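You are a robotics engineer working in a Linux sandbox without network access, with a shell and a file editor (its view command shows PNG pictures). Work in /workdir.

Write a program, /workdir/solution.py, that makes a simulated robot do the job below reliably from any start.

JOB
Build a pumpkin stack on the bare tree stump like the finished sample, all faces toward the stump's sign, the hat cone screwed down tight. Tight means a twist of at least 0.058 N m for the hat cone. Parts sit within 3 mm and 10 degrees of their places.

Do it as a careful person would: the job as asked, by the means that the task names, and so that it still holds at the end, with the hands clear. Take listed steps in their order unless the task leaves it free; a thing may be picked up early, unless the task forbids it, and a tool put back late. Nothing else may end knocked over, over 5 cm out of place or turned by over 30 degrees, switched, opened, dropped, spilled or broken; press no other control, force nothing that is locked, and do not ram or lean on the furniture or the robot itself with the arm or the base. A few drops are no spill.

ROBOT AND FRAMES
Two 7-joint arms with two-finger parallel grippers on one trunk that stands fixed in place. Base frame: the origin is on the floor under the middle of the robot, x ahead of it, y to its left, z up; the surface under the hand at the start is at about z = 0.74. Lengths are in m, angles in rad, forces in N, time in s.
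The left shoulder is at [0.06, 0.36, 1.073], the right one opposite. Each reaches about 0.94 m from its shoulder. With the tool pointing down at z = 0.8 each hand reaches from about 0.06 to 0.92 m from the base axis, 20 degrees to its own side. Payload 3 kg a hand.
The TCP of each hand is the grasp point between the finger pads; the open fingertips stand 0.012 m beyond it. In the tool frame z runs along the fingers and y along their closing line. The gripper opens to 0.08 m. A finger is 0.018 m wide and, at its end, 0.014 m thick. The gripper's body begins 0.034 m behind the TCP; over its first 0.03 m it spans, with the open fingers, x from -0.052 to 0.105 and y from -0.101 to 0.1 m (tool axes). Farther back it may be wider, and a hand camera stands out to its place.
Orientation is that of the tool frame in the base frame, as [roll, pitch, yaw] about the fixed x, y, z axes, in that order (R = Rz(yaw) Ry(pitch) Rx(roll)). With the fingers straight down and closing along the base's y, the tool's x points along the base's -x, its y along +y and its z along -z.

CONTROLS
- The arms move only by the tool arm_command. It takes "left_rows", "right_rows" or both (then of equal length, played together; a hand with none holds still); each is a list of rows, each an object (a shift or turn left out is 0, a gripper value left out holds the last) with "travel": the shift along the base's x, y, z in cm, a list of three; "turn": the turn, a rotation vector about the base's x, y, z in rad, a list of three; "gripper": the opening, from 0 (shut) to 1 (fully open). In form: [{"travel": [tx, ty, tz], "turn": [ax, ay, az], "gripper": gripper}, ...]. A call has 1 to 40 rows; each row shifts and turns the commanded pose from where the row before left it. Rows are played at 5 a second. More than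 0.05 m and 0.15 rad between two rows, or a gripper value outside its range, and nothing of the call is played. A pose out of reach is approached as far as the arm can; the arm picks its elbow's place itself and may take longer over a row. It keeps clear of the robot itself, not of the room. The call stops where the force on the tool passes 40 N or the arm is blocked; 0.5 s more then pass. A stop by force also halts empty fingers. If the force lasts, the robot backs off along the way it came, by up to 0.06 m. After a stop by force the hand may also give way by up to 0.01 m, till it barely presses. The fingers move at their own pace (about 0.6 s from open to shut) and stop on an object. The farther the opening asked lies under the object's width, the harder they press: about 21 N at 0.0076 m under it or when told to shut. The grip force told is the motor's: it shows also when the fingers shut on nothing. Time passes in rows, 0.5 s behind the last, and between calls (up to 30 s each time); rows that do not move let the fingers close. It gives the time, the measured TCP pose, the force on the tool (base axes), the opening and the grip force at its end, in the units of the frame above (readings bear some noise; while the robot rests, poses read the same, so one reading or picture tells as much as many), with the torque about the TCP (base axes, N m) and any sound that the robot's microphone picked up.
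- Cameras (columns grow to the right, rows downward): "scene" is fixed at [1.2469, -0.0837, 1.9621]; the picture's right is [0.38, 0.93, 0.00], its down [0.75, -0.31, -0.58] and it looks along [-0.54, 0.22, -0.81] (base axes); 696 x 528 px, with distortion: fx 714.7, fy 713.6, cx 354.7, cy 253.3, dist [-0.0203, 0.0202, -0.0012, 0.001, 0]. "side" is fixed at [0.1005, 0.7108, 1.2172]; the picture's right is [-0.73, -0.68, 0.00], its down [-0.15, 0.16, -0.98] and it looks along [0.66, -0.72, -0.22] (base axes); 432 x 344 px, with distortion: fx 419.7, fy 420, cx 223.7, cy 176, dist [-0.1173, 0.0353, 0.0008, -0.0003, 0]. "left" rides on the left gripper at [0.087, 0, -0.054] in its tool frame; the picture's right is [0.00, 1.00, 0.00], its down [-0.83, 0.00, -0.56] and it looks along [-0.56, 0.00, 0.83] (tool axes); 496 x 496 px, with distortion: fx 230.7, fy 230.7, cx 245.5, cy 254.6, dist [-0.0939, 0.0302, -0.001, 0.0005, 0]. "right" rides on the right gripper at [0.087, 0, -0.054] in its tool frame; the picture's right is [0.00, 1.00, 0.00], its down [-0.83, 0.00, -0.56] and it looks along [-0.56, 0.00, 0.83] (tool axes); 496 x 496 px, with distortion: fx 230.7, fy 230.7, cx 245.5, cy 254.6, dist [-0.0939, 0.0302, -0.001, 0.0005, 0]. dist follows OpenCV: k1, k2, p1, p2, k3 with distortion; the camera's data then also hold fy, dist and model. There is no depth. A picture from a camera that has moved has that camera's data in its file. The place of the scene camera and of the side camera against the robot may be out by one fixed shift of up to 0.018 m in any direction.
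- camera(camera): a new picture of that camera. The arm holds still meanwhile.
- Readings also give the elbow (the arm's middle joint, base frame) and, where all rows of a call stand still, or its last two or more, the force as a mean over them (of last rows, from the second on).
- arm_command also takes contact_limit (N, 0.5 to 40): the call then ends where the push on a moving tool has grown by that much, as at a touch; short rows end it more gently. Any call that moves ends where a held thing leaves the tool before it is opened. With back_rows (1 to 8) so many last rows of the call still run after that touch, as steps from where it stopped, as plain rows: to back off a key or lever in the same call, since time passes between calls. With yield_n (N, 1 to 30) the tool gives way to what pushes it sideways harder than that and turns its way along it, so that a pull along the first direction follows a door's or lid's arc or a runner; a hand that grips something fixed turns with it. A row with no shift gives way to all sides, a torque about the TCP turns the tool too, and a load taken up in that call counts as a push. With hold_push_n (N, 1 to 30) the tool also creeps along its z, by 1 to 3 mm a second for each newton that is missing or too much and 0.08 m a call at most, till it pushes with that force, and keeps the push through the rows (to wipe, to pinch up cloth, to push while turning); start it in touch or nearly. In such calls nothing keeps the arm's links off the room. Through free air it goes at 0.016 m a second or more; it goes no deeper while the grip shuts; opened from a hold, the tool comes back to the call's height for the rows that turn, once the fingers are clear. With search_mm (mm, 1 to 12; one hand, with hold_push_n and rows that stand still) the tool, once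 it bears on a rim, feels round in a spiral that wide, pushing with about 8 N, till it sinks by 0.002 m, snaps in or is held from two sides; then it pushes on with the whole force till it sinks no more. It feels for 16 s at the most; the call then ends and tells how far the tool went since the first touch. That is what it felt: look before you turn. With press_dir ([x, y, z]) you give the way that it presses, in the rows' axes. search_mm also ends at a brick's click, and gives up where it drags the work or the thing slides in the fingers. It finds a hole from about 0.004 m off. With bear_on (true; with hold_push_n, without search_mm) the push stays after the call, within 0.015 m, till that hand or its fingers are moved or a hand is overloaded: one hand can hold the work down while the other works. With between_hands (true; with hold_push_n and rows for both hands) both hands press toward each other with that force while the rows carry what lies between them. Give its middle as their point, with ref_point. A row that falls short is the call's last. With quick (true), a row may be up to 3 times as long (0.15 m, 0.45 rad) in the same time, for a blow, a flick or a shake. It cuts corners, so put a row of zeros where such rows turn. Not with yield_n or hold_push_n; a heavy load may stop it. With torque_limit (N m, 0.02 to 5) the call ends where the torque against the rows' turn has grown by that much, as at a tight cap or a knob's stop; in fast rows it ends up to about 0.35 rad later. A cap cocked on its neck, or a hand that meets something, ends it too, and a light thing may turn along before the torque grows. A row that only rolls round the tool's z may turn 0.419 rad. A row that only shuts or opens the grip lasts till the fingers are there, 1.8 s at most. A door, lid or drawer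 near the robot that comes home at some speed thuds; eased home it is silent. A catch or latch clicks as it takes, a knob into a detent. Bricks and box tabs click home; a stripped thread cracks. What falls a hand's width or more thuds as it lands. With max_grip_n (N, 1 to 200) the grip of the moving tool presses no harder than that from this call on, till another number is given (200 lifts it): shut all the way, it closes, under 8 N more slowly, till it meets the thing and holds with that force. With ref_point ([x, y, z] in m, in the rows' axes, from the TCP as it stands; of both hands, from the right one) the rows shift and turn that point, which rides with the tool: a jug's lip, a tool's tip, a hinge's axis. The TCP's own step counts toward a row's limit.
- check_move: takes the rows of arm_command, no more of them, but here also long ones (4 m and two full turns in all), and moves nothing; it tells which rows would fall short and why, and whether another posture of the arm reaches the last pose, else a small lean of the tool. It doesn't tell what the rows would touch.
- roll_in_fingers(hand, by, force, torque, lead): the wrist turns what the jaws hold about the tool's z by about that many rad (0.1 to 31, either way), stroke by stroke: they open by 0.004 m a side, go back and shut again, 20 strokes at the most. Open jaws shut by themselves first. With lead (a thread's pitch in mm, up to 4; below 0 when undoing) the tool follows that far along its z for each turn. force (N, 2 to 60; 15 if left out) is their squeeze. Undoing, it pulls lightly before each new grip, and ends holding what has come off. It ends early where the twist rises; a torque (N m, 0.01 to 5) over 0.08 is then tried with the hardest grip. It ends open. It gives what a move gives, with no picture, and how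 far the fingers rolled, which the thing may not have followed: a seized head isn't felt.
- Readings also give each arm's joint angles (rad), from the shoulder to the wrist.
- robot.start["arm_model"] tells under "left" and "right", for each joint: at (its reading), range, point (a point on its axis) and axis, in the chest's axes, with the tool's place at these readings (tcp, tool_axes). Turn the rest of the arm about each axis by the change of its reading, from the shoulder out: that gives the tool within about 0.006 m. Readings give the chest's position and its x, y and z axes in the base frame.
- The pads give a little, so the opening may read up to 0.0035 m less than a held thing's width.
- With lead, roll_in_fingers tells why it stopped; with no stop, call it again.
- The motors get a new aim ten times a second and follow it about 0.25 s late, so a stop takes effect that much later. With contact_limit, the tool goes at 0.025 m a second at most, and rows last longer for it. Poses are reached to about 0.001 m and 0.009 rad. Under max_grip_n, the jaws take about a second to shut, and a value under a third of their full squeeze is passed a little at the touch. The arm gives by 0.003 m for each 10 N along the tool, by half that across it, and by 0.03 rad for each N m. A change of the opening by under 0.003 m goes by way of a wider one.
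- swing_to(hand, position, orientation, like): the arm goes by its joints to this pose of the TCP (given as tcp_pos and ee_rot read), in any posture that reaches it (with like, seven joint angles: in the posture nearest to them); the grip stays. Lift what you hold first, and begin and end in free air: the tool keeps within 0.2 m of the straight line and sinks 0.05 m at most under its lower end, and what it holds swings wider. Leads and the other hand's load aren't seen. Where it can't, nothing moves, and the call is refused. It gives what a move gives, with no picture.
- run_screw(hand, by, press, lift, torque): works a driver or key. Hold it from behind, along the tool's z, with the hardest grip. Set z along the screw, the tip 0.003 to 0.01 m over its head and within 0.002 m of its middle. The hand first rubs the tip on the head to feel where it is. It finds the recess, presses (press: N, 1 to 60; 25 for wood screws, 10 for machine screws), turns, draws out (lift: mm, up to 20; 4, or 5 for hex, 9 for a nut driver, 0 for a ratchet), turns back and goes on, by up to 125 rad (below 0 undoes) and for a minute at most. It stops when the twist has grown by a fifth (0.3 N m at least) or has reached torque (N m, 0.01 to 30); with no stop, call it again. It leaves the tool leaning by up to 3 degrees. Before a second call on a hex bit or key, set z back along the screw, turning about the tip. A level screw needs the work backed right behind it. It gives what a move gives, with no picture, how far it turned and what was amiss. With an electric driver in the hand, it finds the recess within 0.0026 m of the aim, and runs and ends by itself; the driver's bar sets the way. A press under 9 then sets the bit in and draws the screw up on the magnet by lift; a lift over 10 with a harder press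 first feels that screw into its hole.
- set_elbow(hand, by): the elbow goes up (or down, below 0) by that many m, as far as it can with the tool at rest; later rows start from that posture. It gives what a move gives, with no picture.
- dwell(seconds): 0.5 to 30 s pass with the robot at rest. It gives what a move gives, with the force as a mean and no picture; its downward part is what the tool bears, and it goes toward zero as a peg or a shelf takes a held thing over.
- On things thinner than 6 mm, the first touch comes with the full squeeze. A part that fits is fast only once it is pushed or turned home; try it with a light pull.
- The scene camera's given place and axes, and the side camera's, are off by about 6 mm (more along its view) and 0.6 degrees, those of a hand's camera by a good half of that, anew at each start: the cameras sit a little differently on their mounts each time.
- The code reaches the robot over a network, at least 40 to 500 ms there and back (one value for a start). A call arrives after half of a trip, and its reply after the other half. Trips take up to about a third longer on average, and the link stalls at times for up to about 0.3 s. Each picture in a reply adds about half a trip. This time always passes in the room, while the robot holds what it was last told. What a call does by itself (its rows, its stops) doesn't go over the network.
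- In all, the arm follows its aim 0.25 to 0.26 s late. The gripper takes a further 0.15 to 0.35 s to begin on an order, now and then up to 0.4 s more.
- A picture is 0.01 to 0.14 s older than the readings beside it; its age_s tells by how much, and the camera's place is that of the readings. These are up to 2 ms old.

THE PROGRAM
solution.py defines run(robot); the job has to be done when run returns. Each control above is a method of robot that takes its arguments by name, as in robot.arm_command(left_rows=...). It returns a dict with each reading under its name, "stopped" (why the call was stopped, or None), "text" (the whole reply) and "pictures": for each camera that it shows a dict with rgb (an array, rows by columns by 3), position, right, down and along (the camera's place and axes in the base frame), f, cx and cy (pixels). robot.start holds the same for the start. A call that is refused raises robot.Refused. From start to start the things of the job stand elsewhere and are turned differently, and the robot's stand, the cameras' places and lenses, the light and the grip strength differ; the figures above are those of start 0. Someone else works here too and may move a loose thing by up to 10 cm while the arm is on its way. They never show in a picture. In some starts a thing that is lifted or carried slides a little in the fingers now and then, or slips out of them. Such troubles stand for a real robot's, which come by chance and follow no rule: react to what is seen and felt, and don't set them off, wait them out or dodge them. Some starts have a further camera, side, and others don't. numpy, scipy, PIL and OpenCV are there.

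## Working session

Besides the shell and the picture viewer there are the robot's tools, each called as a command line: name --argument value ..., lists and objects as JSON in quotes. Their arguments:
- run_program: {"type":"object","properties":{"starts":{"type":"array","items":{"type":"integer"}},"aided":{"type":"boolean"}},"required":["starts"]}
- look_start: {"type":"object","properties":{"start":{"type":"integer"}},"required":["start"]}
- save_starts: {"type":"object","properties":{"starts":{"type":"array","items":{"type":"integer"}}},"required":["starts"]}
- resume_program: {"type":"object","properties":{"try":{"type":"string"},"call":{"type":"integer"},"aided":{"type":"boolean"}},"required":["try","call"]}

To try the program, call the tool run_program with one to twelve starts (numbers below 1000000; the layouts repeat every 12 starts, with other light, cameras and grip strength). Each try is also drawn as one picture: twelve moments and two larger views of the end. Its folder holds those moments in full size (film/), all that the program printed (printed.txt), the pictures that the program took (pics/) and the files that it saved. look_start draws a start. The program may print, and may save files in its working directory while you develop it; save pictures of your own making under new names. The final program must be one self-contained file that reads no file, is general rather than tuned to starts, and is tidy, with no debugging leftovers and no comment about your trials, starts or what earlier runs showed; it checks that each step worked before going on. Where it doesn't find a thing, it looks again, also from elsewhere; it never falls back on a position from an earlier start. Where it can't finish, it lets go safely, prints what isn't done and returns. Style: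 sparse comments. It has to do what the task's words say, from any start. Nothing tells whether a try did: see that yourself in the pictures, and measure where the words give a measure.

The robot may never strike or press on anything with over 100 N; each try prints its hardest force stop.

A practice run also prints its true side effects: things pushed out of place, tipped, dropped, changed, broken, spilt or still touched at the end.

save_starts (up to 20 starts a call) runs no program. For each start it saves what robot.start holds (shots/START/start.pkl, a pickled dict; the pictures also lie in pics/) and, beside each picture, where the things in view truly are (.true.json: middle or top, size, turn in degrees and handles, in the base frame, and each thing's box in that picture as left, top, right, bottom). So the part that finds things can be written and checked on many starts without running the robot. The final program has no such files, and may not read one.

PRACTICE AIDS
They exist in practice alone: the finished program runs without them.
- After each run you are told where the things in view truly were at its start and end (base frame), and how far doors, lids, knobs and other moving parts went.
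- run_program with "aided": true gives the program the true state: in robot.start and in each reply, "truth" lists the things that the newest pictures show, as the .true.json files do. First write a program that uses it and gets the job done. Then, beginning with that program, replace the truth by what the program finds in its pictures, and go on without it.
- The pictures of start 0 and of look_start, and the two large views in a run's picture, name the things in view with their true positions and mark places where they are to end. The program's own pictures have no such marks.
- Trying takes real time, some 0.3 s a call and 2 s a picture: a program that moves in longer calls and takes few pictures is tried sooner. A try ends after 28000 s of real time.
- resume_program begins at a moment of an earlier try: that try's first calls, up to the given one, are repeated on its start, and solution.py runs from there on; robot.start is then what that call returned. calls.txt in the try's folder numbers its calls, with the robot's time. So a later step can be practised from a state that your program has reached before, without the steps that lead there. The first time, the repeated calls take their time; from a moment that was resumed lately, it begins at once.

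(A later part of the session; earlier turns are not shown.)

```bash
cd /workdir; cat src/c_view.py src/d_scene.py
```

```text
def past_hand(eye, points, width):
    """Whether points are seen past the fingers and the palm; all in the tool frame."""
    way = points - eye
    cut = eye + way * (eye[0] / np.maximum(-way[..., :1], 1e-6))
    finger = (cut[..., 2] < 0.024) & (abs(cut[..., 1]) > 0.44 * width - 0.002) & (abs(cut[..., 1]) < width / 2 + 0.036)
    return (points[..., 0] > 0.012) | ~(finger | (cut[..., 2] < -0.024))


def past_bulk(eye, points, bulk):
    way, centres = points - eye, bulk[:, :3] - eye
    along = unit(way) @ np.swapaxes(centres, -1, -2)
    nearest = np.clip(along, 0, norm(way)[..., None])
    return (dot(centres, centres)[..., None, :] + nearest * (nearest - 2 * along) > bulk[:, 3] ** 2).all(-1)


def painted(paint, colours):
    hue, saturation, _ = cv2.cvtColor(colours.reshape(1, -1, 3), cv2.COLOR_RGB2HSV)[0].T
    low, high, pale, rich, _ = PAINTS[paint]
    return ((hue >= low) & (hue <= high) & (saturation >= pale) & (saturation <= rich)).reshape(colours.shape[:-1])


class View:
    def __init__(self, picture, mount=np.zeros(6), tool=None, width=0.08):
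        self.rgb = cv2.GaussianBlur(picture["rgb"].astype(np.float32), (0, 0), 0.5)
        axes = Rot.from_matrix(np.c_[picture["right"], picture["down"], picture["along"]]).as_matrix()
        self.given, self.mount, self.tool, self.width = Frame(picture["position"], axes), mount, tool, width
        self.focus = np.array([picture["f"], picture.get("fy", picture["f"])])
        self.centre = np.array([picture["cx"], picture["cy"]])
        self.distortion = picture.get("dist", np.zeros(5))

    @property
    def eye(self):
        return self.given.nudged(self.mount)

    def project(self, points, mount_change=0):
        local = self.given.nudged(self.mount + mount_change).inner(points)
        x, y = (np.clip(local[..., k] / np.maximum(local[..., 2], 1e-4), -1.6, 1.6) for k in (0, 1))
        k1, k2, p1, p2, k3 = self.distortion
        r = np.minimum(x * x + y * y, 1.3 * dot(self.centre / self.focus, self.centre / self.focus))
        scale = 1 + r * (k1 + r * (k2 + r * k3)) + 2 * (p1 * y + p2 * x)
        return np.stack([x * scale + p2 * r, y * scale + p1 * r], -1) * self.focus + self.centre

    def sample(self, pixels):
        return cv2.remap(self.rgb, pixels.astype(np.float32), None, cv2.INTER_CUBIC, borderMode=cv2.BORDER_REPLICATE)

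    def colours(self, points):
        pixels = np.clip(self.project(points).round().astype(int), 0, np.array(self.rgb.shape[1::-1]) - 1)
        return self.rgb[pixels[..., 1], pixels[..., 0]]

    def sees(self, points, bulk=NO_BULK):
        pixels, eye = self.project(points), self.eye.at
        seen = ((pixels > 4) & (pixels < np.array(self.rgb.shape[1::-1]) - 5)).all(-1)
        if self.tool:
            seen &= past_hand(self.tool.inner(eye), self.tool.inner(points), self.width)
        return seen & past_bulk(eye, points, bulk)

    def match(self, thing, feet, bulk, axes):
        """For each foot: the share of the thing's rim that shows its paint inside and not outside."""
        shape = thing.painted @ axes.T
        ray = unit(feet + shape.mean(0) - self.eye.at)
        across = unit(np.cross(ray, UP))
        spokes = ring(1, 0, 16)[:, :2] @ np.stack([across, np.cross(ray, across)], 1)
        corners = shape[::2][np.argmax(spokes @ shape[::2].T, -1)]
        rim = feet[:, None] + (2 * corners + np.roll(corners, 1, 1) + np.roll(corners, -1, 1)) / 4
        inside, outside = self.colours(rim - 0.0035 * spokes), self.colours(rim + 0.0045 * spokes)
        edge = (inside - outside) @ thing.step > PAINTS[thing.paint][4] * inside.max(-1) + 3
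        return (painted(thing.paint, inside) & edge & self.sees(rim, bulk)).mean(1)

    def paint_share(self, thing, feet, axes, count):
        """For each foot: the share of points within the thing that show its paint."""
        probes = thing.painted[(np.arange(count) * 0.618 % 1 * len(thing.painted)).astype(int)]
        colours = self.colours(feet[..., None, :] + (0.8 * probes + 0.2 * thing.painted.mean(0)) @ axes.T)
        return (painted(thing.paint, colours) & ((colours.max(-1) < 140) | (thing.paint != "black"))).mean(-1)

    def search(self, thing, feet, bulk=NO_BULK, axes=np.eye(3)):
        likely = np.flatnonzero(self.paint_share(thing, feet, axes, 5) > 0.3)
        scores = np.zeros(len(feet))
        for k in range(0, len(likely), 1000):
            scores[likely[k:k + 1000]] = self.match(thing, feet[likely[k:k + 1000]], bulk, axes)
        return scores

    def trace(self, thing, bulk, reach):
        """Points of the thing's outlines, the pixels where their edges show, and the edges' normals."""
        found, covers = [], []
        for shape, step in reversed(thing.outlines):
            flat = self.project(thing.frame.outer(shape))
            order = cv2.convexHull(flat.astype(np.float32), returnPoints=False)[:, 0]
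            if len(order) < 3 or np.ptp(flat, axis=0).min() < 2.1 * reach:
                continue
            after = np.roll(order, -1)
            lengths, normals = norm(flat[after] - flat[order]), unit((flat[after] - flat[order])[:, ::-1] * [1, -1])
            ends = np.cumsum(lengths)
            stations = np.arange(0, ends[-1], max(1.5, ends[-1] / 80))
            side = np.searchsorted(ends, stations).clip(0, len(ends) - 1)
            left = ends[side] - stations
            points = shape[after[side]] + (shape[order] - shape[after])[side] * (left / lengths[side])[:, None]
            pixels, normal = self.project(thing.frame.outer(points)), normals[side]
            good = self.sees(thing.frame.outer(points), bulk) & thing.plain(points)
            if len(shape) < 10:
                good &= np.minimum(left, lengths[side] - left) > 1.5
            for cover, offsets in covers:
                good &= (pixels @ cover.T - offsets).max(1) > 2.5
            covers.append((normals, dot(flat[order], normals)))
            shifts = np.arange(-reach - 1.5, reach + 1.6, 0.5)
            profile = self.sample(pixels[:, None] + normal[:, None] * shifts[:, None]) @ step
            fall, shifts = profile[:, :-4] - profile[:, 4:], shifts[3:-3]
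            best = np.argmax(fall[:, 1:-1] * np.exp(-0.5 * (shifts / reach) ** 2), 1)
            before, peak, behind = (fall[np.arange(len(best)), best + k] for k in range(3))
            shift = shifts[best] + 0.25 * np.clip((before - behind) / np.minimum(before - 2 * peak + behind, -1e-6), -3, 3)
            found.append(np.c_[points, pixels + normal * shift[:, None], normal][good & (peak > 5)])
        return np.split(np.concatenate(found + [np.zeros((0, 7))]), [3, 5], 1)

    def front_votes(self, thing, frame, bulk):
        """Evidence for each whole degree of yaw that the face or sign is there, and how much was on view."""
        skin = frame.outer(thing.skin)
        normals = unit(np.cross(np.roll(skin, -1, 1) - np.roll(skin, 1, 1), np.gradient(skin, axis=0)))
        weight = sharpness(self.eye.at, skin, normals) * self.sees(skin, bulk)
        if not weight.any():
            return np.zeros((2, 360))
        marked = np.clip(thing.marked(self.sample(self.project(skin)), weight > 0), 0, 1)
        spectrum = np.fft.rfft([weight * (2 * marked - 1), weight]) * np.fft.rfft(thing.front / thing.front.sum()).conj()
        return np.fft.irfft(spectrum.sum(1))


def sharpness(eye, points, normals):
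    way = eye - points
    return np.clip((dot(unit(way), normals) - 0.25) * 0.3 / np.maximum(norm(way), 0.15), 0, 1)


def fit(sights, modes, reaches):
    """Shift the camera's mount and the things until their outlines lie on the edges in the views.

    sights lists (thing, views, bulk that may hide it); each mode holds a twist, one standard
    deviation long, for the mount and for each thing.
    """
    def misses(step):
        mount, *twists = np.tensordot(step, modes, 1)
        return np.concatenate([dot(view.project(sights[k][0].frame.nudged(twists[k]).outer(points), mount) - pixels, normals)
                               for k, view, (points, pixels, normals) in edges])

    total, identity = np.zeros(len(modes)), np.eye(len(modes))
    for reach in reaches:
        edges = [(k, view, view.trace(thing, bulk, reach)) for k, (thing, views, bulk) in enumerate(sights) for view in views]
        step, miss = 0 * total, misses(0 * total)
        slopes = np.stack([(misses(0.01 * mode) - miss) / 0.01 for mode in identity], 1)
        for _ in range(10):
            weighted = slopes.T / (1 + ((miss + slopes @ step) / (0.25 * reach)) ** 2)
            step = -np.linalg.solve(weighted @ slopes + identity, weighted @ miss + total)
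        total += step
        mount, *twists = np.tensordot(step, modes, 1)
        for _, view, _ in edges[:1]:
            view.mount += mount
        for (thing, _, _), twist in zip(sights, twists):
            thing.frame = thing.frame.nudged(twist)


NEARBY = grid(np.linspace(-0.009, 0.009, 7), np.linspace(-0.009, 0.009, 7), [0])
ALONG_TABLE = 0.01 * np.eye(6)[:2]


def peak(spots, scores):
    best = spots[np.argmax(scores)]
    return spots[(scores >= 0.95 * scores.max()) & (norm(spots - best) < 0.015)].mean(0)


def patch(centre, half, step=0.003):
    return centre + grid(np.arange(-half, half, step), np.arange(-half, half, step), [0])


def fit_alone(thing, views, bulk, twists, reaches):
    fit([(thing, views, bulk)], np.stack([np.zeros_like(twists), twists], 1), reaches)


def locate(thing, views, spots, bulk, needed):
    """Put the thing where and as the views show it best, if they show it well enough."""
    found, lying = False, thing.tilt
    for tilt, yaw in thing.rests():
        thing.lay(tilt)
        scores = np.mean([view.search(thing, spots, bulk, turned(UP * yaw)) for view in views], 0)
        if scores.max() > needed:
            thing.frame = Frame(peak(spots, scores)).facing(yaw)
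            found, lying, needed = True, tilt, scores.max() + 0.04 * (not tilt)
    thing.lay(lying)
    return found


def read_sign(stump, bulk):
    votes, shown = sum(view.front_votes(stump, stump.frame, bulk) for view in stump.views)
    best = np.argmax(votes)
    near = votes[(best + np.arange(-10, 11)) % 360]
    if votes[best] > max(0.1, 0.55 * shown[best]) and near[10] - max(near[0], near[-1]) > 0.02:
        between = 0.5 * (near[9] - near[11]) / (near[9] - 2 * near[10] + near[11] - 1e-9)
        stump.frame, stump.front_known = stump.frame.facing(stump.frame.yaw + np.radians(best + between)), True


def read_hole(part, bulk):
    """Turn the part so that its square hole lies as in the views; False if the hole does not show."""
    corners, rim = 0, part.frame.outer(ring(0.0052, part.height, 360))
    for view in part.views:
        shade = view.sample(view.project(rim)[None])[0] @ part.outlines[-1][1]
        # From straight above, the bright table shows through the hole.
        if view.sees(rim, bulk).all() and 0.5 < unit(view.eye.at - rim[0])[2] < (0.94 if isinstance(part, Pumpkin) else 1):
            corners -= (shade * np.exp(4j * ROUND)).mean()
    if abs(corners) > 2:
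        part.frame = part.frame.facing(part.frame.yaw + np.angle(corners) / 4)
    return abs(corners) > 2


def face_side(pumpkin, frame, views, bulk, by_exclusion=False):
    """Quarter turns from the frame's x to the side with the eyes, or None if the views leave it open."""
    votes, shown = sum(view.front_votes(pumpkin, frame, bulk) for view in views)[:, ::90]
    second, best = np.argsort(votes)[-2:]
    seen = votes[best] > max(0.15, 0.25 * shown[best], 3 * votes[second])
    blank = (votes < np.minimum(-0.15, -0.7 * shown)).sum()
    return best if seen or by_exclusion and blank == 3 and votes[best] > -0.01 else None


def read_face(pumpkin, bulk):
    side = face_side(pumpkin, pumpkin.frame, pumpkin.views, bulk, by_exclusion=not pumpkin.fallen)
    flipped = pumpkin.frame @ Frame(UP * pumpkin.height, turned([np.pi, 0, 0]))
    if side is not None:
        pumpkin.frame, pumpkin.front_known = pumpkin.frame.facing(pumpkin.frame.yaw + side * TAU / 4), True
    elif pumpkin.fallen and face_side(pumpkin, flipped, pumpkin.views, bulk) is not None:
        pumpkin.lay(np.pi)


def in_hand(part, view, hold):
    """Where a held part shows in the tool frame, given where it was last."""
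    part.frame, tool = view.tool @ hold, hold.inverse()
    slides = np.c_[tool.axes.T * [[0.002], [0.0005], [0.002]], np.zeros((3, 3))]
    turns = [0.03 * np.r_[np.cross(tool.at, tool.axes[:, 1]), tool.axes[:, 1]], np.r_[0, 0, 0, 0.1 * UP]]
    fit_alone(part, [view], NO_BULK, slides, (16, 10, 6))
    fit_alone(part, [view], NO_BULK, np.r_[slides, turns], (4, 2.5, 2))
    return view.tool.inverse() @ part.frame


class Scene:
    def __init__(self):
        self.stump, self.parts = Stump(), make_parts()
        self.brim, self.cone = self.parts[-2:]
        self.sample = stacked([self.stump] + self.parts)
        self.loose, self.held, self.built = [self.stump] + self.parts, [], []
        self.centre = self.spots = self.sides = self.wall = None

    def assign(self, thing, group):
        for old in (self.loose, self.held, self.built):
            if thing in old:
                old.remove(thing)
        group.append(thing)
        thing.views = []

    def lose(self, thing):
        self.assign(thing, self.loose)
        thing.front_known = False
        if thing is self.stump:
            thing.frame = Frame([*thing.frame.at[:2], self.centre[2]])
        else:
            thing.frame, thing.fallen = None, True

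    def bulk(self, *without):
        for part in self.built:
            part.frame = self.stump.frame and self.stump.frame @ Frame(UP * part.seat)
        return bulk_of(t for t in [self.sample] + self.loose + self.held + self.built if t not in without)

    def margin(self, points):
        return (self.sides[:, 3] - points @ self.sides[:, :3].T).min(-1)

    def room(self, thing, spots):
        others = [t for t in [self.sample] + self.loose if t.frame and t is not thing]
        return np.min([norm(spots - t.frame.at) - t.radius for t in others] + [np.ones(len(spots))], 0) - thing.radius

    def find_roughly(self, views, spots):
        """Place the work area from how large the coloured things look."""
        places = []
        for view, thing in itertools.product(views, [self.stump] + self.parts[:-1]):
            if locate(thing, [view], spots, NO_BULK, 0.8):
                fit_alone(thing, [view], NO_BULK, 0.1 * np.eye(6)[:3], (5, 3, 2))
                places.append(thing.frame.at)
                thing.frame = None
        if len(places) > 1:
            middle = np.median(places, 0)
            self.centre = np.r_[np.mean([p for p in places if norm(p - middle) < 0.3] + [middle], 0)[:2], middle[2]]
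        return len(places) > 1

    def find_table(self, views, shoulders):
        """Fit a rectangle to the bright top; the side with plaster beyond it stands at the wall."""
        angles, reach = ROUND[::2], np.arange(0.05, 0.34, 0.004)
        out, aside = heading(angles)[:, None, None], np.linspace(-0.11, 0.11, 23)[:, None, None]
        points = self.centre + out * reach[:, None] + np.cross(UP, out) * aside
        steps = 0
        for view in views:
            light = np.log(view.colours(points)[..., 0] + 30)
            steps += (np.clip(light[..., :-2] - light[..., 2:], -0.1, 0.15) * view.sees(points)[..., 1:-1]).mean(1)
        four = np.argmax(steps.max(1).reshape(4, -1).sum(0)) + np.arange(4) * 45
        normals, spans = heading(angles[four]), reach[1:-1][steps[four].argmax(1)]
        self.sides = np.c_[normals, normals @ self.centre + spans]
        self.centre = self.centre + spans @ normals / 2
        spots = patch(self.centre, 0.3)
        self.spots = spots[self.margin(spots) > 0]

        def plaster(side):
            plane = grid([side[3] - side[:3] @ self.centre + 0.04], np.linspace(-0.15, 0.15, 9), [0, 0.03, 0.06, 0.09])
            plane = Frame(self.centre).facing(bearing(side)).outer(plane)
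            hits = sum((painted("plaster", view.colours(plane)) & view.sees(plane)).sum() for view in views)
            return hits / (sum(view.sees(plane).sum() for view in views) + 5)

        far = [side for side in self.sides if (shoulders @ side[:3] < side[3]).all()]
        self.wall = max(far, key=plaster) + [0, 0, 0, 0.02]

    def find_sample(self, views):
        """The sample stands where several of its layers show on one axis."""
        spots = patch(self.centre, 0.4)
        spots = spots[self.room(self.sample, spots) > -0.01]
        layers = np.array([[view.search(t, spots + UP * t.seat) for t in [self.stump] + self.parts[:-1] if not t.tilt]
                           for view in views])
        scores = (layers.sum(1) - layers.max(1)).max(0)
        if scores.max() > 0.8:
            self.sample.frame, self.sample.views = Frame(peak(spots, scores)), []
        return scores.max() > 0.8

    def open_share(self, thing):
        """How much of its rim a thing can show past what is stacked on it."""
        return 0.65 if thing is self.sample or thing is self.stump and self.built else 1

    def in_place(self, thing, view):
        """True if the view shows the thing where it was, False if it shows that place empty, else None."""
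        bulk, share = self.bulk(thing, *self.built * (thing is self.stump)), self.open_share(thing)
        shown = view.sees(thing.frame.outer(thing.painted), bulk).mean()
        if view.match(thing, thing.frame.at + NEARBY, bulk, thing.frame.axes).max() > share * max(0.4, 0.55 * shown):
            return True
        return False if shown > 0.75 else None

    def track(self, view):
        for thing in self.loose + [self.sample]:
            there = bool(thing.frame) and self.in_place(thing, view)
            if there:
                thing.views.append(view)
            elif thing is not self.sample:
                spots = self.spots[self.room(thing, self.spots) > -0.008]
                needed = self.open_share(thing) * (0.9 if there is None else 0.7)
                if locate(thing, [view], spots, self.bulk(thing, *self.built * (thing is self.stump)), needed):
                    thing.views, thing.front_known = [view], False
                elif there is not None:
                    thing.views = []
            elif there is not None:
                self.find_sample([view])

    def calibrate(self):
        """Fit the camera's seat on the hand and the table's height along with all places."""
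        things = [t for t in [self.sample] + self.loose if t.frame]
        modes = np.zeros((7 + 2 * len(things), 1 + len(things), 6))
        modes[:6, 0] = np.diag([0.004] * 3 + [0.008] * 3)
        modes[6, 1:, 2] = 0.02
        for k in range(len(things)):
            modes[7 + 2 * k:9 + 2 * k, 1 + k] = ALONG_TABLE
        fit([(t, [] if t.fallen else t.views, self.bulk(t)) for t in things], modes, (7, 4, 2.5, 2))
        self.centre[2] = self.spots[:, 2] = self.sample.frame.at[2]

    def refine(self, thing):
        bulk = self.bulk(thing)
        if thing.fallen:
            locate(thing, thing.views[-4:], patch(thing.frame.at, 0.024), bulk, 0)
            thing.front_known = False
        if thing is self.stump:
            spots, others = patch(thing.frame.at, 0.03), self.bulk(thing, *self.built)
            layers = [thing.bark, thing] + self.built
            scores = sum(thing.views[-1].search(layer, spots + UP * layer.seat, others) for layer in layers)
            thing.frame = Frame(peak(spots, scores), thing.frame.axes)
        twists = np.r_[ALONG_TABLE, [np.r_[0, 0, 0, 0.2 * np.sin(thing.tilt) * UP]]]
        fit_alone(thing, thing.views[-1:], bulk, twists, (7, 4, 2))
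        latest = thing.frame
        fit_alone(thing, thing.views[-6:], bulk, twists, (4, 2))
        if norm(thing.views[-1].project(latest.at) - thing.views[-1].project(thing.frame.at)) > 2:
            thing.frame, thing.views = latest, thing.views[-1:]
        if thing is self.stump:
            read_sign(thing, bulk)
        elif thing is self.cone or thing.tilt:
            thing.front_known = True
        elif thing is self.brim:
            thing.front_known |= read_hole(thing, bulk)
        elif read_hole(thing, bulk):
            read_face(thing, bulk)
            thing.front_known |= bool(thing.tilt)

    def height_off_seat(self, part, view):
        """How far the stack's top part shows above the rest; infinite if it does not show there."""
        bulk, rest = self.bulk(self.stump, *self.built), stacked([self.stump] + self.built[:-1])
        if view.paint_share(part, part.frame.at, part.frame.axes, 60) < 0.45:
            return np.inf
        rest.frame, modes = self.stump.frame, np.zeros((6, 3, 6))
        modes[:3, 1:, :3] = 0.002 * np.eye(3)[:, None]
        modes[3:, 2, :3] = np.diag([0.0002, 0.0002, 0.005])
        fit([(rest, [view], np.r_[bulk, bulk_of([part])]), (part, [view], bulk)], modes, (8, 4, 2))
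        return part.frame.at[2] - rest.frame.at[2] - part.seat

    def faces_sign(self, part, view):
        bulk = self.bulk(self.stump, *self.built)
        return not (isinstance(part, Pumpkin) and face_side(part, part.frame, [view], bulk))
```

```bash
cd /workdir; cat src/e_arm.py src/f_plan.py
```

```text
STILL = {"travel": [0, 0, 0]}
SPARE_REACH = 0.008


def tool_axes(pose):
    out, lean = heading(pose[..., 3]), pose[..., 4:5]
    x = out * np.cos(lean) + UP * np.sin(lean)
    z = out * np.sin(lean) - UP * np.cos(lean)
    return np.stack([x, np.cross(z, x), z], -1)


def pose_of(tool):
    return np.r_[tool.at, bearing(tool.axes[:, 1]) + np.pi / 2, np.arctan2(tool.axes[2, 0], -tool.axes[2, 2])]


def raised(pose, by):
    return pose + np.multiply.outer(by, [0, 0, 1, 0, 0])


def path_through(poses, step, turn_step):
    return np.concatenate([np.linspace(a, b, int(max(norm((b - a)[:3]) / step, norm((b - a)[3:]) / turn_step)) + 2)[1:]
                           for a, b in zip(poses, poses[1:])])


class Arm:
    """Poses are (x, y, z, bearing of the camera's side, lean of the fingers toward that side)."""

    def __init__(self, robot, side):
        self.robot, self.side, self.state = robot, side, robot.start
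        model = robot.start["arm_model"][side]
        points, axes = np.array(model["point"]), np.array(model["axis"])
        self.shoulder = points[0] + robot.start["chest position"]
        self.mirror = np.sign(axes[0, 2])
        self.limits = np.array(model["range"])
        upper, fore = points[3] - points[0], points[4] - points[3]
        self.upper, self.fore = norm(upper), norm(fore)
        self.upper_kink = np.arccos(abs(unit(upper) @ axes[2]))
        self.fore_kink = np.arccos(abs(unit(fore) @ axes[4]))
        self.crank = norm(np.cross(points[6] - points[5], axes[6]))
        self.hand = abs((model["tcp"] - points[5]) @ axes[6])
        self.gripped, self.aim = 0.0, self.frame()
        self.sync()

    def read(self, name):
        return np.array(self.state[f"{self.side}_{name}"])

    def frame(self):
        return Frame(self.read("tcp_pos"), Rot.from_euler("xyz", self.read("ee_rot")).as_matrix())

    def sync(self, share=1.0):
        """Take over a share of the measured error, which the next move then makes up for."""
        error = self.aim.inverse() @ self.frame()
        self.aim = self.aim.nudged(share * np.r_[error.at, Rot.from_matrix(error.axes).as_rotvec()])
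        self.pose = self.unwind(pose_of(self.aim))

    def unwind(self, pose):
        pose = np.array(pose, float)
        middle = bearing(pose[..., :3] - self.shoulder) + np.pi - self.mirror * self.limits[6].mean()
        pose[..., 3] = middle + wrap(pose[..., 3] - middle)
        return pose

    def posture(self, pose):
        """Elbow-up joint angles, the reach left over, and the wrist's links as capsules."""
        axes = tool_axes(pose)
        z = axes[..., 2]
        flange = pose[..., :3] - self.hand * z
        forearm = unit(flange - self.shoulder)
        for _ in range(6):
            crank = unit(forearm - dot(forearm, z)[..., None] * z)
            wrist = flange - self.crank * crank
            way = wrist - self.shoulder
            span, out = norm(way), heading(bearing(way))
            rise, gap = np.arcsin(way[..., 2] / span), self.upper**2 - self.fore**2
            lift = np.arccos(np.clip((span**2 + gap) / (2 * span * self.upper), -1, 1)) + self.upper_kink
            dip = np.arccos(np.clip((span**2 - gap) / (2 * span * self.fore), -1, 1)) + self.fore_kink
            forearm = out * np.cos(rise - dip)[..., None] + UP * np.sin(rise - dip)[..., None]
        elbow_axis, wrist_axis = np.cross(UP, out), unit(np.cross(forearm, z))
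        roll = np.arctan2(dot(np.cross(elbow_axis, wrist_axis), forearm), dot(elbow_axis, wrist_axis))
        level = bearing(pose[..., :3] - self.shoulder) + np.pi - pose[..., 3]
        spin = level + wrap(np.arctan2(dot(crank, axes[..., 1]), -dot(crank, axes[..., 0])) - level)
        joints = np.stack([self.mirror * bearing(way), np.pi / 2 - rise - lift, 0 * span, lift + dip,
                           self.mirror * roll, np.arccos(dot(forearm, z)), self.mirror * spin], -1)
        aside = self.mirror * wrist_axis
        links = [(flange - 0.05 * z, flange + 0.08 * z, 0.048), (flange, wrist, 0.052),
                 (wrist, wrist + 0.08 * aside, 0.058),
                 (wrist + 0.08 * aside, wrist + 0.05 * aside - 0.2 * forearm, 0.054),
                 (wrist - 0.2 * forearm, wrist - 0.38 * forearm, 0.07)]
        return joints, self.upper + self.fore - span, links

    def reaches(self, pose):
        joints, slack, _ = self.posture(pose)
        inside = (joints > self.limits[:, 0] + 0.2) & (joints < self.limits[:, 1] - 0.2)
        return inside.all(-1) & (slack > SPARE_REACH - 0.001) & (joints[..., 5] > 0.35)

    def drawn_in(self, pose):
        pose = np.array(pose, float)
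        for _ in range(3):
            short = np.maximum(SPARE_REACH - self.posture(pose)[1], 0)
            pose[..., :3] -= heading(bearing(pose[..., :3] - self.shoulder)) * short[..., None]
        return pose

    def play(self, rows, **options):
        try:
            self.state = self.robot.arm_command(**{f"{self.side}_rows": rows}, **options)
        except self.robot.Refused as refusal:
            self.sync()
            raise Setback(f"a move was refused: {refusal}") from refusal
        pushing = "hold_push_n" in options
        arrived = not self.state["stopped"] and (pushing or norm(self.read("tcp_pos") - self.aim.at) < 0.008)
        self.sync(0.7 if arrived and not pushing else 1)
        if self.read("width") < self.gripped / 2:
            self.gripped = 0.0
            raise Setback("the fingers have lost their hold")
        return arrived

    def move(self, *goals, step=0.03, turn_step=0.135, **options):
        rows = []
        for pose in path_through([self.pose, *goals], step, turn_step):
            last, self.aim = self.aim, Frame(pose[:3], tool_axes(pose))
            turn = Rot.from_matrix(self.aim.axes @ last.axes.T).as_rotvec()
            rows.append({"travel": (100 * (self.aim.at - last.at)).tolist(), "turn": turn.tolist()})
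            if len(rows) == 39:
                if not self.play(rows, **options):
                    return False
                rows = []
        return self.play(rows + [STILL], **options)

    def settle(self, goal, height=0.012):
        """Come down on the goal in steps, each making up for the errors of those before."""
        return all(self.move(pose, step=0.005, contact_limit=4) for pose in raised(goal, [height, 0.008, 0.004, 0]))

    def open(self, width):
        self.gripped = 0.0
        self.play([{"gripper": float(min(width / 0.08, 1))}, STILL, STILL])

    def shut_on(self, width, **options):
        shut = self.play([{"gripper": 0}, STILL, STILL], **options)
        if shut and abs(self.read("width") - width) < 0.004:
            self.gripped = width
        return bool(self.gripped)

    def twist(self, angle):
        """Turn clockwise about the vertical and return the moment that resists."""
        self.aim = Frame(self.aim.at, turned(-angle * UP) @ self.aim.axes)
        self.play([{"turn": [0, 0, -angle]}, STILL])
        return self.read("moment")[2]


LEANS = np.array([0, 0.14, -0.14, 0.28, -0.28, 0.4, -0.4, 0.52, 0.64, 0.76, 0.88])
ROLL_LEAN, ROLL_LENGTH = 0.8, 0.08
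TRAVEL_HEIGHT = 0.25
GAP = 0.006
# How far the stud may reach up between the fingers before it meets the palm.
FINGER_DEPTH = 0.031


def hand_boxes(width):
    """Low and high corners, in the tool frame, of the fingers, the body and the camera."""
    y = width / 2
    finger = np.array([[(-0.009, y, -0.012), (0.009, y + 0.016, 0.012)],
                       [(-0.011, y, -0.034), (0.011, y + 0.027, -0.012)]])
    body = [[(-0.022, -0.102, -0.064), (0.022, 0.102, -0.034)], [(-0.033, -0.105, -0.155), (0.033, 0.105, -0.064)],
            [(-0.052, -0.022, -0.085), (0, 0.022, -0.04)], [(0, -0.008, -0.095), (0.08, 0.008, -0.055)],
            [(0.068, -0.016, -0.074), (0.106, 0.016, -0.036)]]
    return np.r_[finger, np.sort(finger * [1, -1, 1], 1), body]


def jaw_width(thing):
    return min(thing.grip_width + 0.024, 0.08)


class Planner:
    def __init__(self, arm, scene):
        self.arm, self.scene, self.gap = arm, scene, GAP
        self.random = np.random.default_rng(0)

    def obstacles(self, *without):
        scene = self.scene
        return scene.bulk(*without, *scene.held, *(scene.built if scene.stump in without else []))

    def clearance(self, poses, width, bulk, load=0.0):
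        """Distance of the hand, its load and the wrist from things, table and wall; -1 out of reach."""
        at, axes = poses[..., :3], tool_axes(poses)
        wall, level = self.scene.wall, self.scene.centre[2]
        local = (bulk[:, :3] - at[..., None, :]) @ axes
        gaps = [np.where(self.arm.reaches(poses), 1, -1)]
        for k, (low, high) in enumerate(hand_boxes(width)):
            corners = at[..., None, :] + grid(*zip(low, high)) @ np.swapaxes(axes, -1, -2)
            gaps.append((norm(local - np.clip(local, low, high)) - bulk[:, 3]).min(-1))
            gaps.append(wall[3] - (corners @ wall[:3]).max(-1))
            if k > 3:
                gaps.append(3 * (corners[..., 2].min(-1) - level) - 2 * GAP)
        for start, end, radius in self.arm.posture(poses)[2] + [(at, at - 0.005 * UP, load)]:
            way, offsets = (end - start)[..., None, :], bulk[:, :3] - start[..., None, :]
            along = np.clip(dot(offsets, way) / dot(way, way), 0, 1)[..., None]
            gaps.append((norm(offsets - along * way) - bulk[:, 3]).min(-1) - radius)
            gaps.append(wall[3] - np.maximum(start @ wall[:3], end @ wall[:3]) - radius)
        return np.min(gaps, 0)

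    def ascent(self, poses):
        rise = np.maximum(self.scene.centre[2] + TRAVEL_HEIGHT - poses[..., 2], 0)
        return self.arm.drawn_in([raised(poses, share * rise) for share in (0.15, 0.35, 0.55, 0.75, 1)])

    def access(self, poses, width, bulk, load=0.0):
        gaps = self.clearance(poses, width, bulk, load)
        free = gaps > 0
        if free.any():
            gaps[free] = np.minimum(gaps[free], self.clearance(self.ascent(poses[free]), width, bulk, load).min(0))
        return gaps

    def route(self, goal, width, load):
        """Waypoints up and across to a high goal: straight, or by way of a turn far from the wall."""
        up = self.ascent(self.arm.pose)
        start = up[-1]
        hub = self.scene.centre + UP * (TRAVEL_HEIGHT + 0.03) - 0.06 * self.scene.wall[:3]
        for stops in ([start, goal], [start, np.r_[hub, start[3:]], np.r_[hub, goal[3:]], goal]):
            path = self.arm.drawn_in([start, *path_through(stops, 0.025, 0.13)])
            gaps = self.clearance(path, width, self.obstacles(), load)
            if gaps[np.argmax(gaps > 0):].min() > 0:
                return np.r_[up, path[1:]]
        raise Setback("there is no free way for the arm")

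    def cost(self, poses, thing, *without):
        gaps = self.access(poses, jaw_width(thing), self.obstacles(thing, *without), min(thing.radius, 0.028))
        return np.where(gaps > self.gap, abs(poses[..., 4]) + 40 * np.maximum(0.025 - gaps, 0), np.inf)

    def holds(self, thing, feet, bearings, leans):
        bearings, leans = np.broadcast_arrays(bearings, leans)
        over_a_ledge = thing in (self.scene.brim, self.scene.stump) and not thing.tilt
        at = feet + UP * (thing.grip_height + 0.004 * over_a_ledge * np.minimum(abs(leans), 0.6)[..., None])
        return self.arm.unwind(np.concatenate([at, bearings[..., None], leans[..., None]], -1))

    def threading_cost(self, part, poses):
        """Cost of poses that hold the part at its seat, with the straight way down the post."""
        top = raised(poses, STUD_TOP + 0.005 - part.seat)
        low = raised(poses, np.maximum(self.scene.centre[2] + STUD_TOP - FINGER_DEPTH - poses[..., 2], 0))
        return np.where(self.arm.reaches(top), self.cost(low, part, self.scene.stump), np.inf)

    def grasp(self, thing, for_use=False):
        """The best grasp; for use, one that also lets the thing be threaded on or, if it lies, rolled upright."""
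        bearings = thing.frame.yaw + ROUND[::180] if 0 < thing.tilt < np.pi else ROUND[::5]
        leans = [LEANS.min()] if for_use and thing.tilt else LEANS
        poses = self.holds(thing, thing.frame.at, *grid(bearings, leans).T)
        costs = self.cost(poses, thing)
        poses, costs = poses[np.isfinite(costs)], costs[np.isfinite(costs)]
        if for_use and len(poses) and not thing.tilt:
            stump = self.scene.stump.frame
            bearings = poses[:, 3:4] + stump.yaw - thing.frame.yaw + thing.twins
            seated = [self.holds(thing, stump.at + UP * thing.seat, bearings + play, poses[:, 4:]) for play in (-0.1, 0.1)]
            costs += np.maximum(*(self.threading_cost(thing, poses) for poses in seated)).min(1)
            costs += 0.1 * abs(wrap(poses[:, 3] - thing.frame.yaw, TAU / len(thing.twins)))
        return poses[np.argmin(costs)] if np.isfinite(costs).any() else None

    def places(self, thing, grasp):
        """Free places where a thing so grasped can be set down, the handiest first."""
        scene, before = self.scene, thing.frame
        spots = patch(np.r_[before.at[:2], scene.centre[2]], 0.3, 0.015)
        spots = spots[(scene.margin(spots) > 0.05) & (scene.room(thing, spots) > 0.015)]
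        if thing is scene.stump:
            order, turns = np.argsort(norm(spots - before.at))[:60], np.zeros(1)
        else:
            upright = self.holds(thing, spots[:, None], np.tile(ROUND[::30], (len(spots), 1)), 0)
            handy = (self.clearance(upright, jaw_width(thing), scene.bulk(thing)) > 0.015).mean(1)
            handy += 5 * np.minimum(scene.room(thing, spots), 0.05)
            order, turns = np.argsort(norm(spots - before.at) - handy)[:30], wrap(ROUND[::30])
        poses = self.holds(thing, spots[order, None], np.tile(grasp[3] + turns, (len(order), 1)), grasp[4])
        costs = self.cost(poses, thing) + 0.05 * abs(turns)
        return [Frame(spot).facing(before.yaw + turns[k]) for spot, row in zip(spots[order], costs)
                for k in np.argsort(row)[:np.isfinite(row).sum()]]

    def shift(self, thing, wanted):
        """The thing, a grasp on it and a new place for it, after which wanted() holds with room to spare."""
        before, grasp = thing.frame, self.grasp(thing)
        places = [] if grasp is None else self.places(thing, grasp)
        self.gap = 2 * GAP
        try:
            for thing.frame in places:
                if wanted():
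                    return thing, grasp, thing.frame
        finally:
            thing.frame, self.gap = before, GAP
        return None

    def make_way(self, part):
        def graspable():
            return self.grasp(part) is not None

        def usable():
            return self.grasp(part, for_use=True) is not None

        def turned_round():
            return abs(wrap(part.frame.yaw - yaw)) > 1.5

        yaw, plan = part.frame.yaw, None
        if graspable() and not part.front_known:
            plan = self.shift(part, turned_round)
        elif graspable():
            plan = self.shift(part, usable) or self.shift(self.scene.stump, usable) or self.shift(part, graspable)
        for other in sorted((t for t in self.scene.loose if t.frame and t is not part),
                            key=lambda t: norm(t.frame.at - part.frame.at)):
            if not plan:
                place, other.frame = other.frame, None
                in_the_way = graspable()
                other.frame = place
                plan = in_the_way and self.shift(other, graspable)
        if not plan:
            raise Setback(f"the {part.name} cannot be reached")
        return plan

    def rolling_start(self, part):
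        """A pose from which the held part can be rolled away from the camera's side."""
        spots = patch(self.scene.centre, 0.15, 0.025)
        starts = self.holds(part, spots[:, None] + 0.006 * UP, np.tile(ROUND[::20], (len(spots), 1)), ROLL_LEAN)
        poses = np.stack([starts] * 3)
        poses[..., :3] -= np.multiply.outer([0, ROLL_LENGTH / 2, ROLL_LENGTH], heading(starts[..., 3]))
        margins = self.scene.margin(poses[..., :3])
        costs = np.where(margins > 0.04, self.cost(poses, part) - 3 * margins, np.inf).max(0)
        if not np.isfinite(costs).any():
            raise Setback(f"there is no room to roll the {part.name} upright")
        return starts.reshape(-1, 5)[np.argmin(costs)]

    def viewpoint(self, eye, things, points, normals, weights, width, load):
        """A pose from which the hand's camera, at eye in the tool frame, sees the points on the things well."""
        count, middle = 1500, points.mean(0)
        draw = self.random.uniform([0, 0.5, 0.13, -0.6, -0.45], [TAU, 1.3, 0.33, 0.6, 0.6], (count, 5))
        around, rise, distance, skew, lean = draw.T
        eyes = middle + (heading(around) * np.cos(rise)[:, None] + UP * np.sin(rise)[:, None]) * distance[:, None]
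        poses = np.c_[eyes, around + skew, lean]
        axes = tool_axes(poses)
        poses[:, :3] -= axes @ eye.at
        poses = self.arm.unwind(poses)
        framed = np.concatenate([t.frame.outer(ring(t.radius, z, 8)) for t in things for z in (0, t.height)])
        local = (framed - poses[:, None, :3]) @ axes
        ahead = eye.inner(local)
        shown = past_hand(eye.at, local, width) & past_bulk(eye.at, local, np.array([[0, 0, 0, 1.2 * load]]))
        shown &= abs(ahead[..., :2]).max(-1) < 0.85 * ahead[..., 2]
        worth = (sharpness(eyes[:, None], points, normals).clip(0, 0.5) * weights + 0.01) * shown.mean(1)[:, None] ** 6
        good = np.flatnonzero(shown.any(1) & self.arm.reaches(poses))
        good = good[self.access(poses[good], width, self.obstacles(), load) > 0.02]
        others = self.scene.bulk(*things, *self.scene.held, *self.scene.built)
        effort = 1 + 0.05 * abs(poses[:, 3] - self.arm.pose[3]) + 0.2 * abs(lean) - (poses[:, 2] - middle[2])
        scores = [worth[k] @ past_bulk(eyes[k], points, others) / effort[k] for k in good]
        return poses[good[np.argmax(scores)]] if len(good) else None

    def stroke(self):
        """Start and end of the longest clockwise turn round the cone, as upright as may be."""
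        best, most, cone = None, 0, self.scene.cone
        for lean in LEANS:
            poses = self.holds(cone, self.scene.stump.frame.at + UP * cone.seat, ROUND[::5], lean)
            poses = poses[np.argsort(poses[:, 3])]
            runs, count = ndimage.label(self.threading_cost(cone, poses) < abs(lean) + 0.6)
            for run in range(1, count + 1):
                worth = ((runs == run).sum() - 6) / (1 + 3 * abs(lean))
                if worth > most:
                    best, most = poses[runs == run][[-1, 0]], worth
        if best is None:
            raise Setback("there is no room to turn the hat cone")
        return best
```

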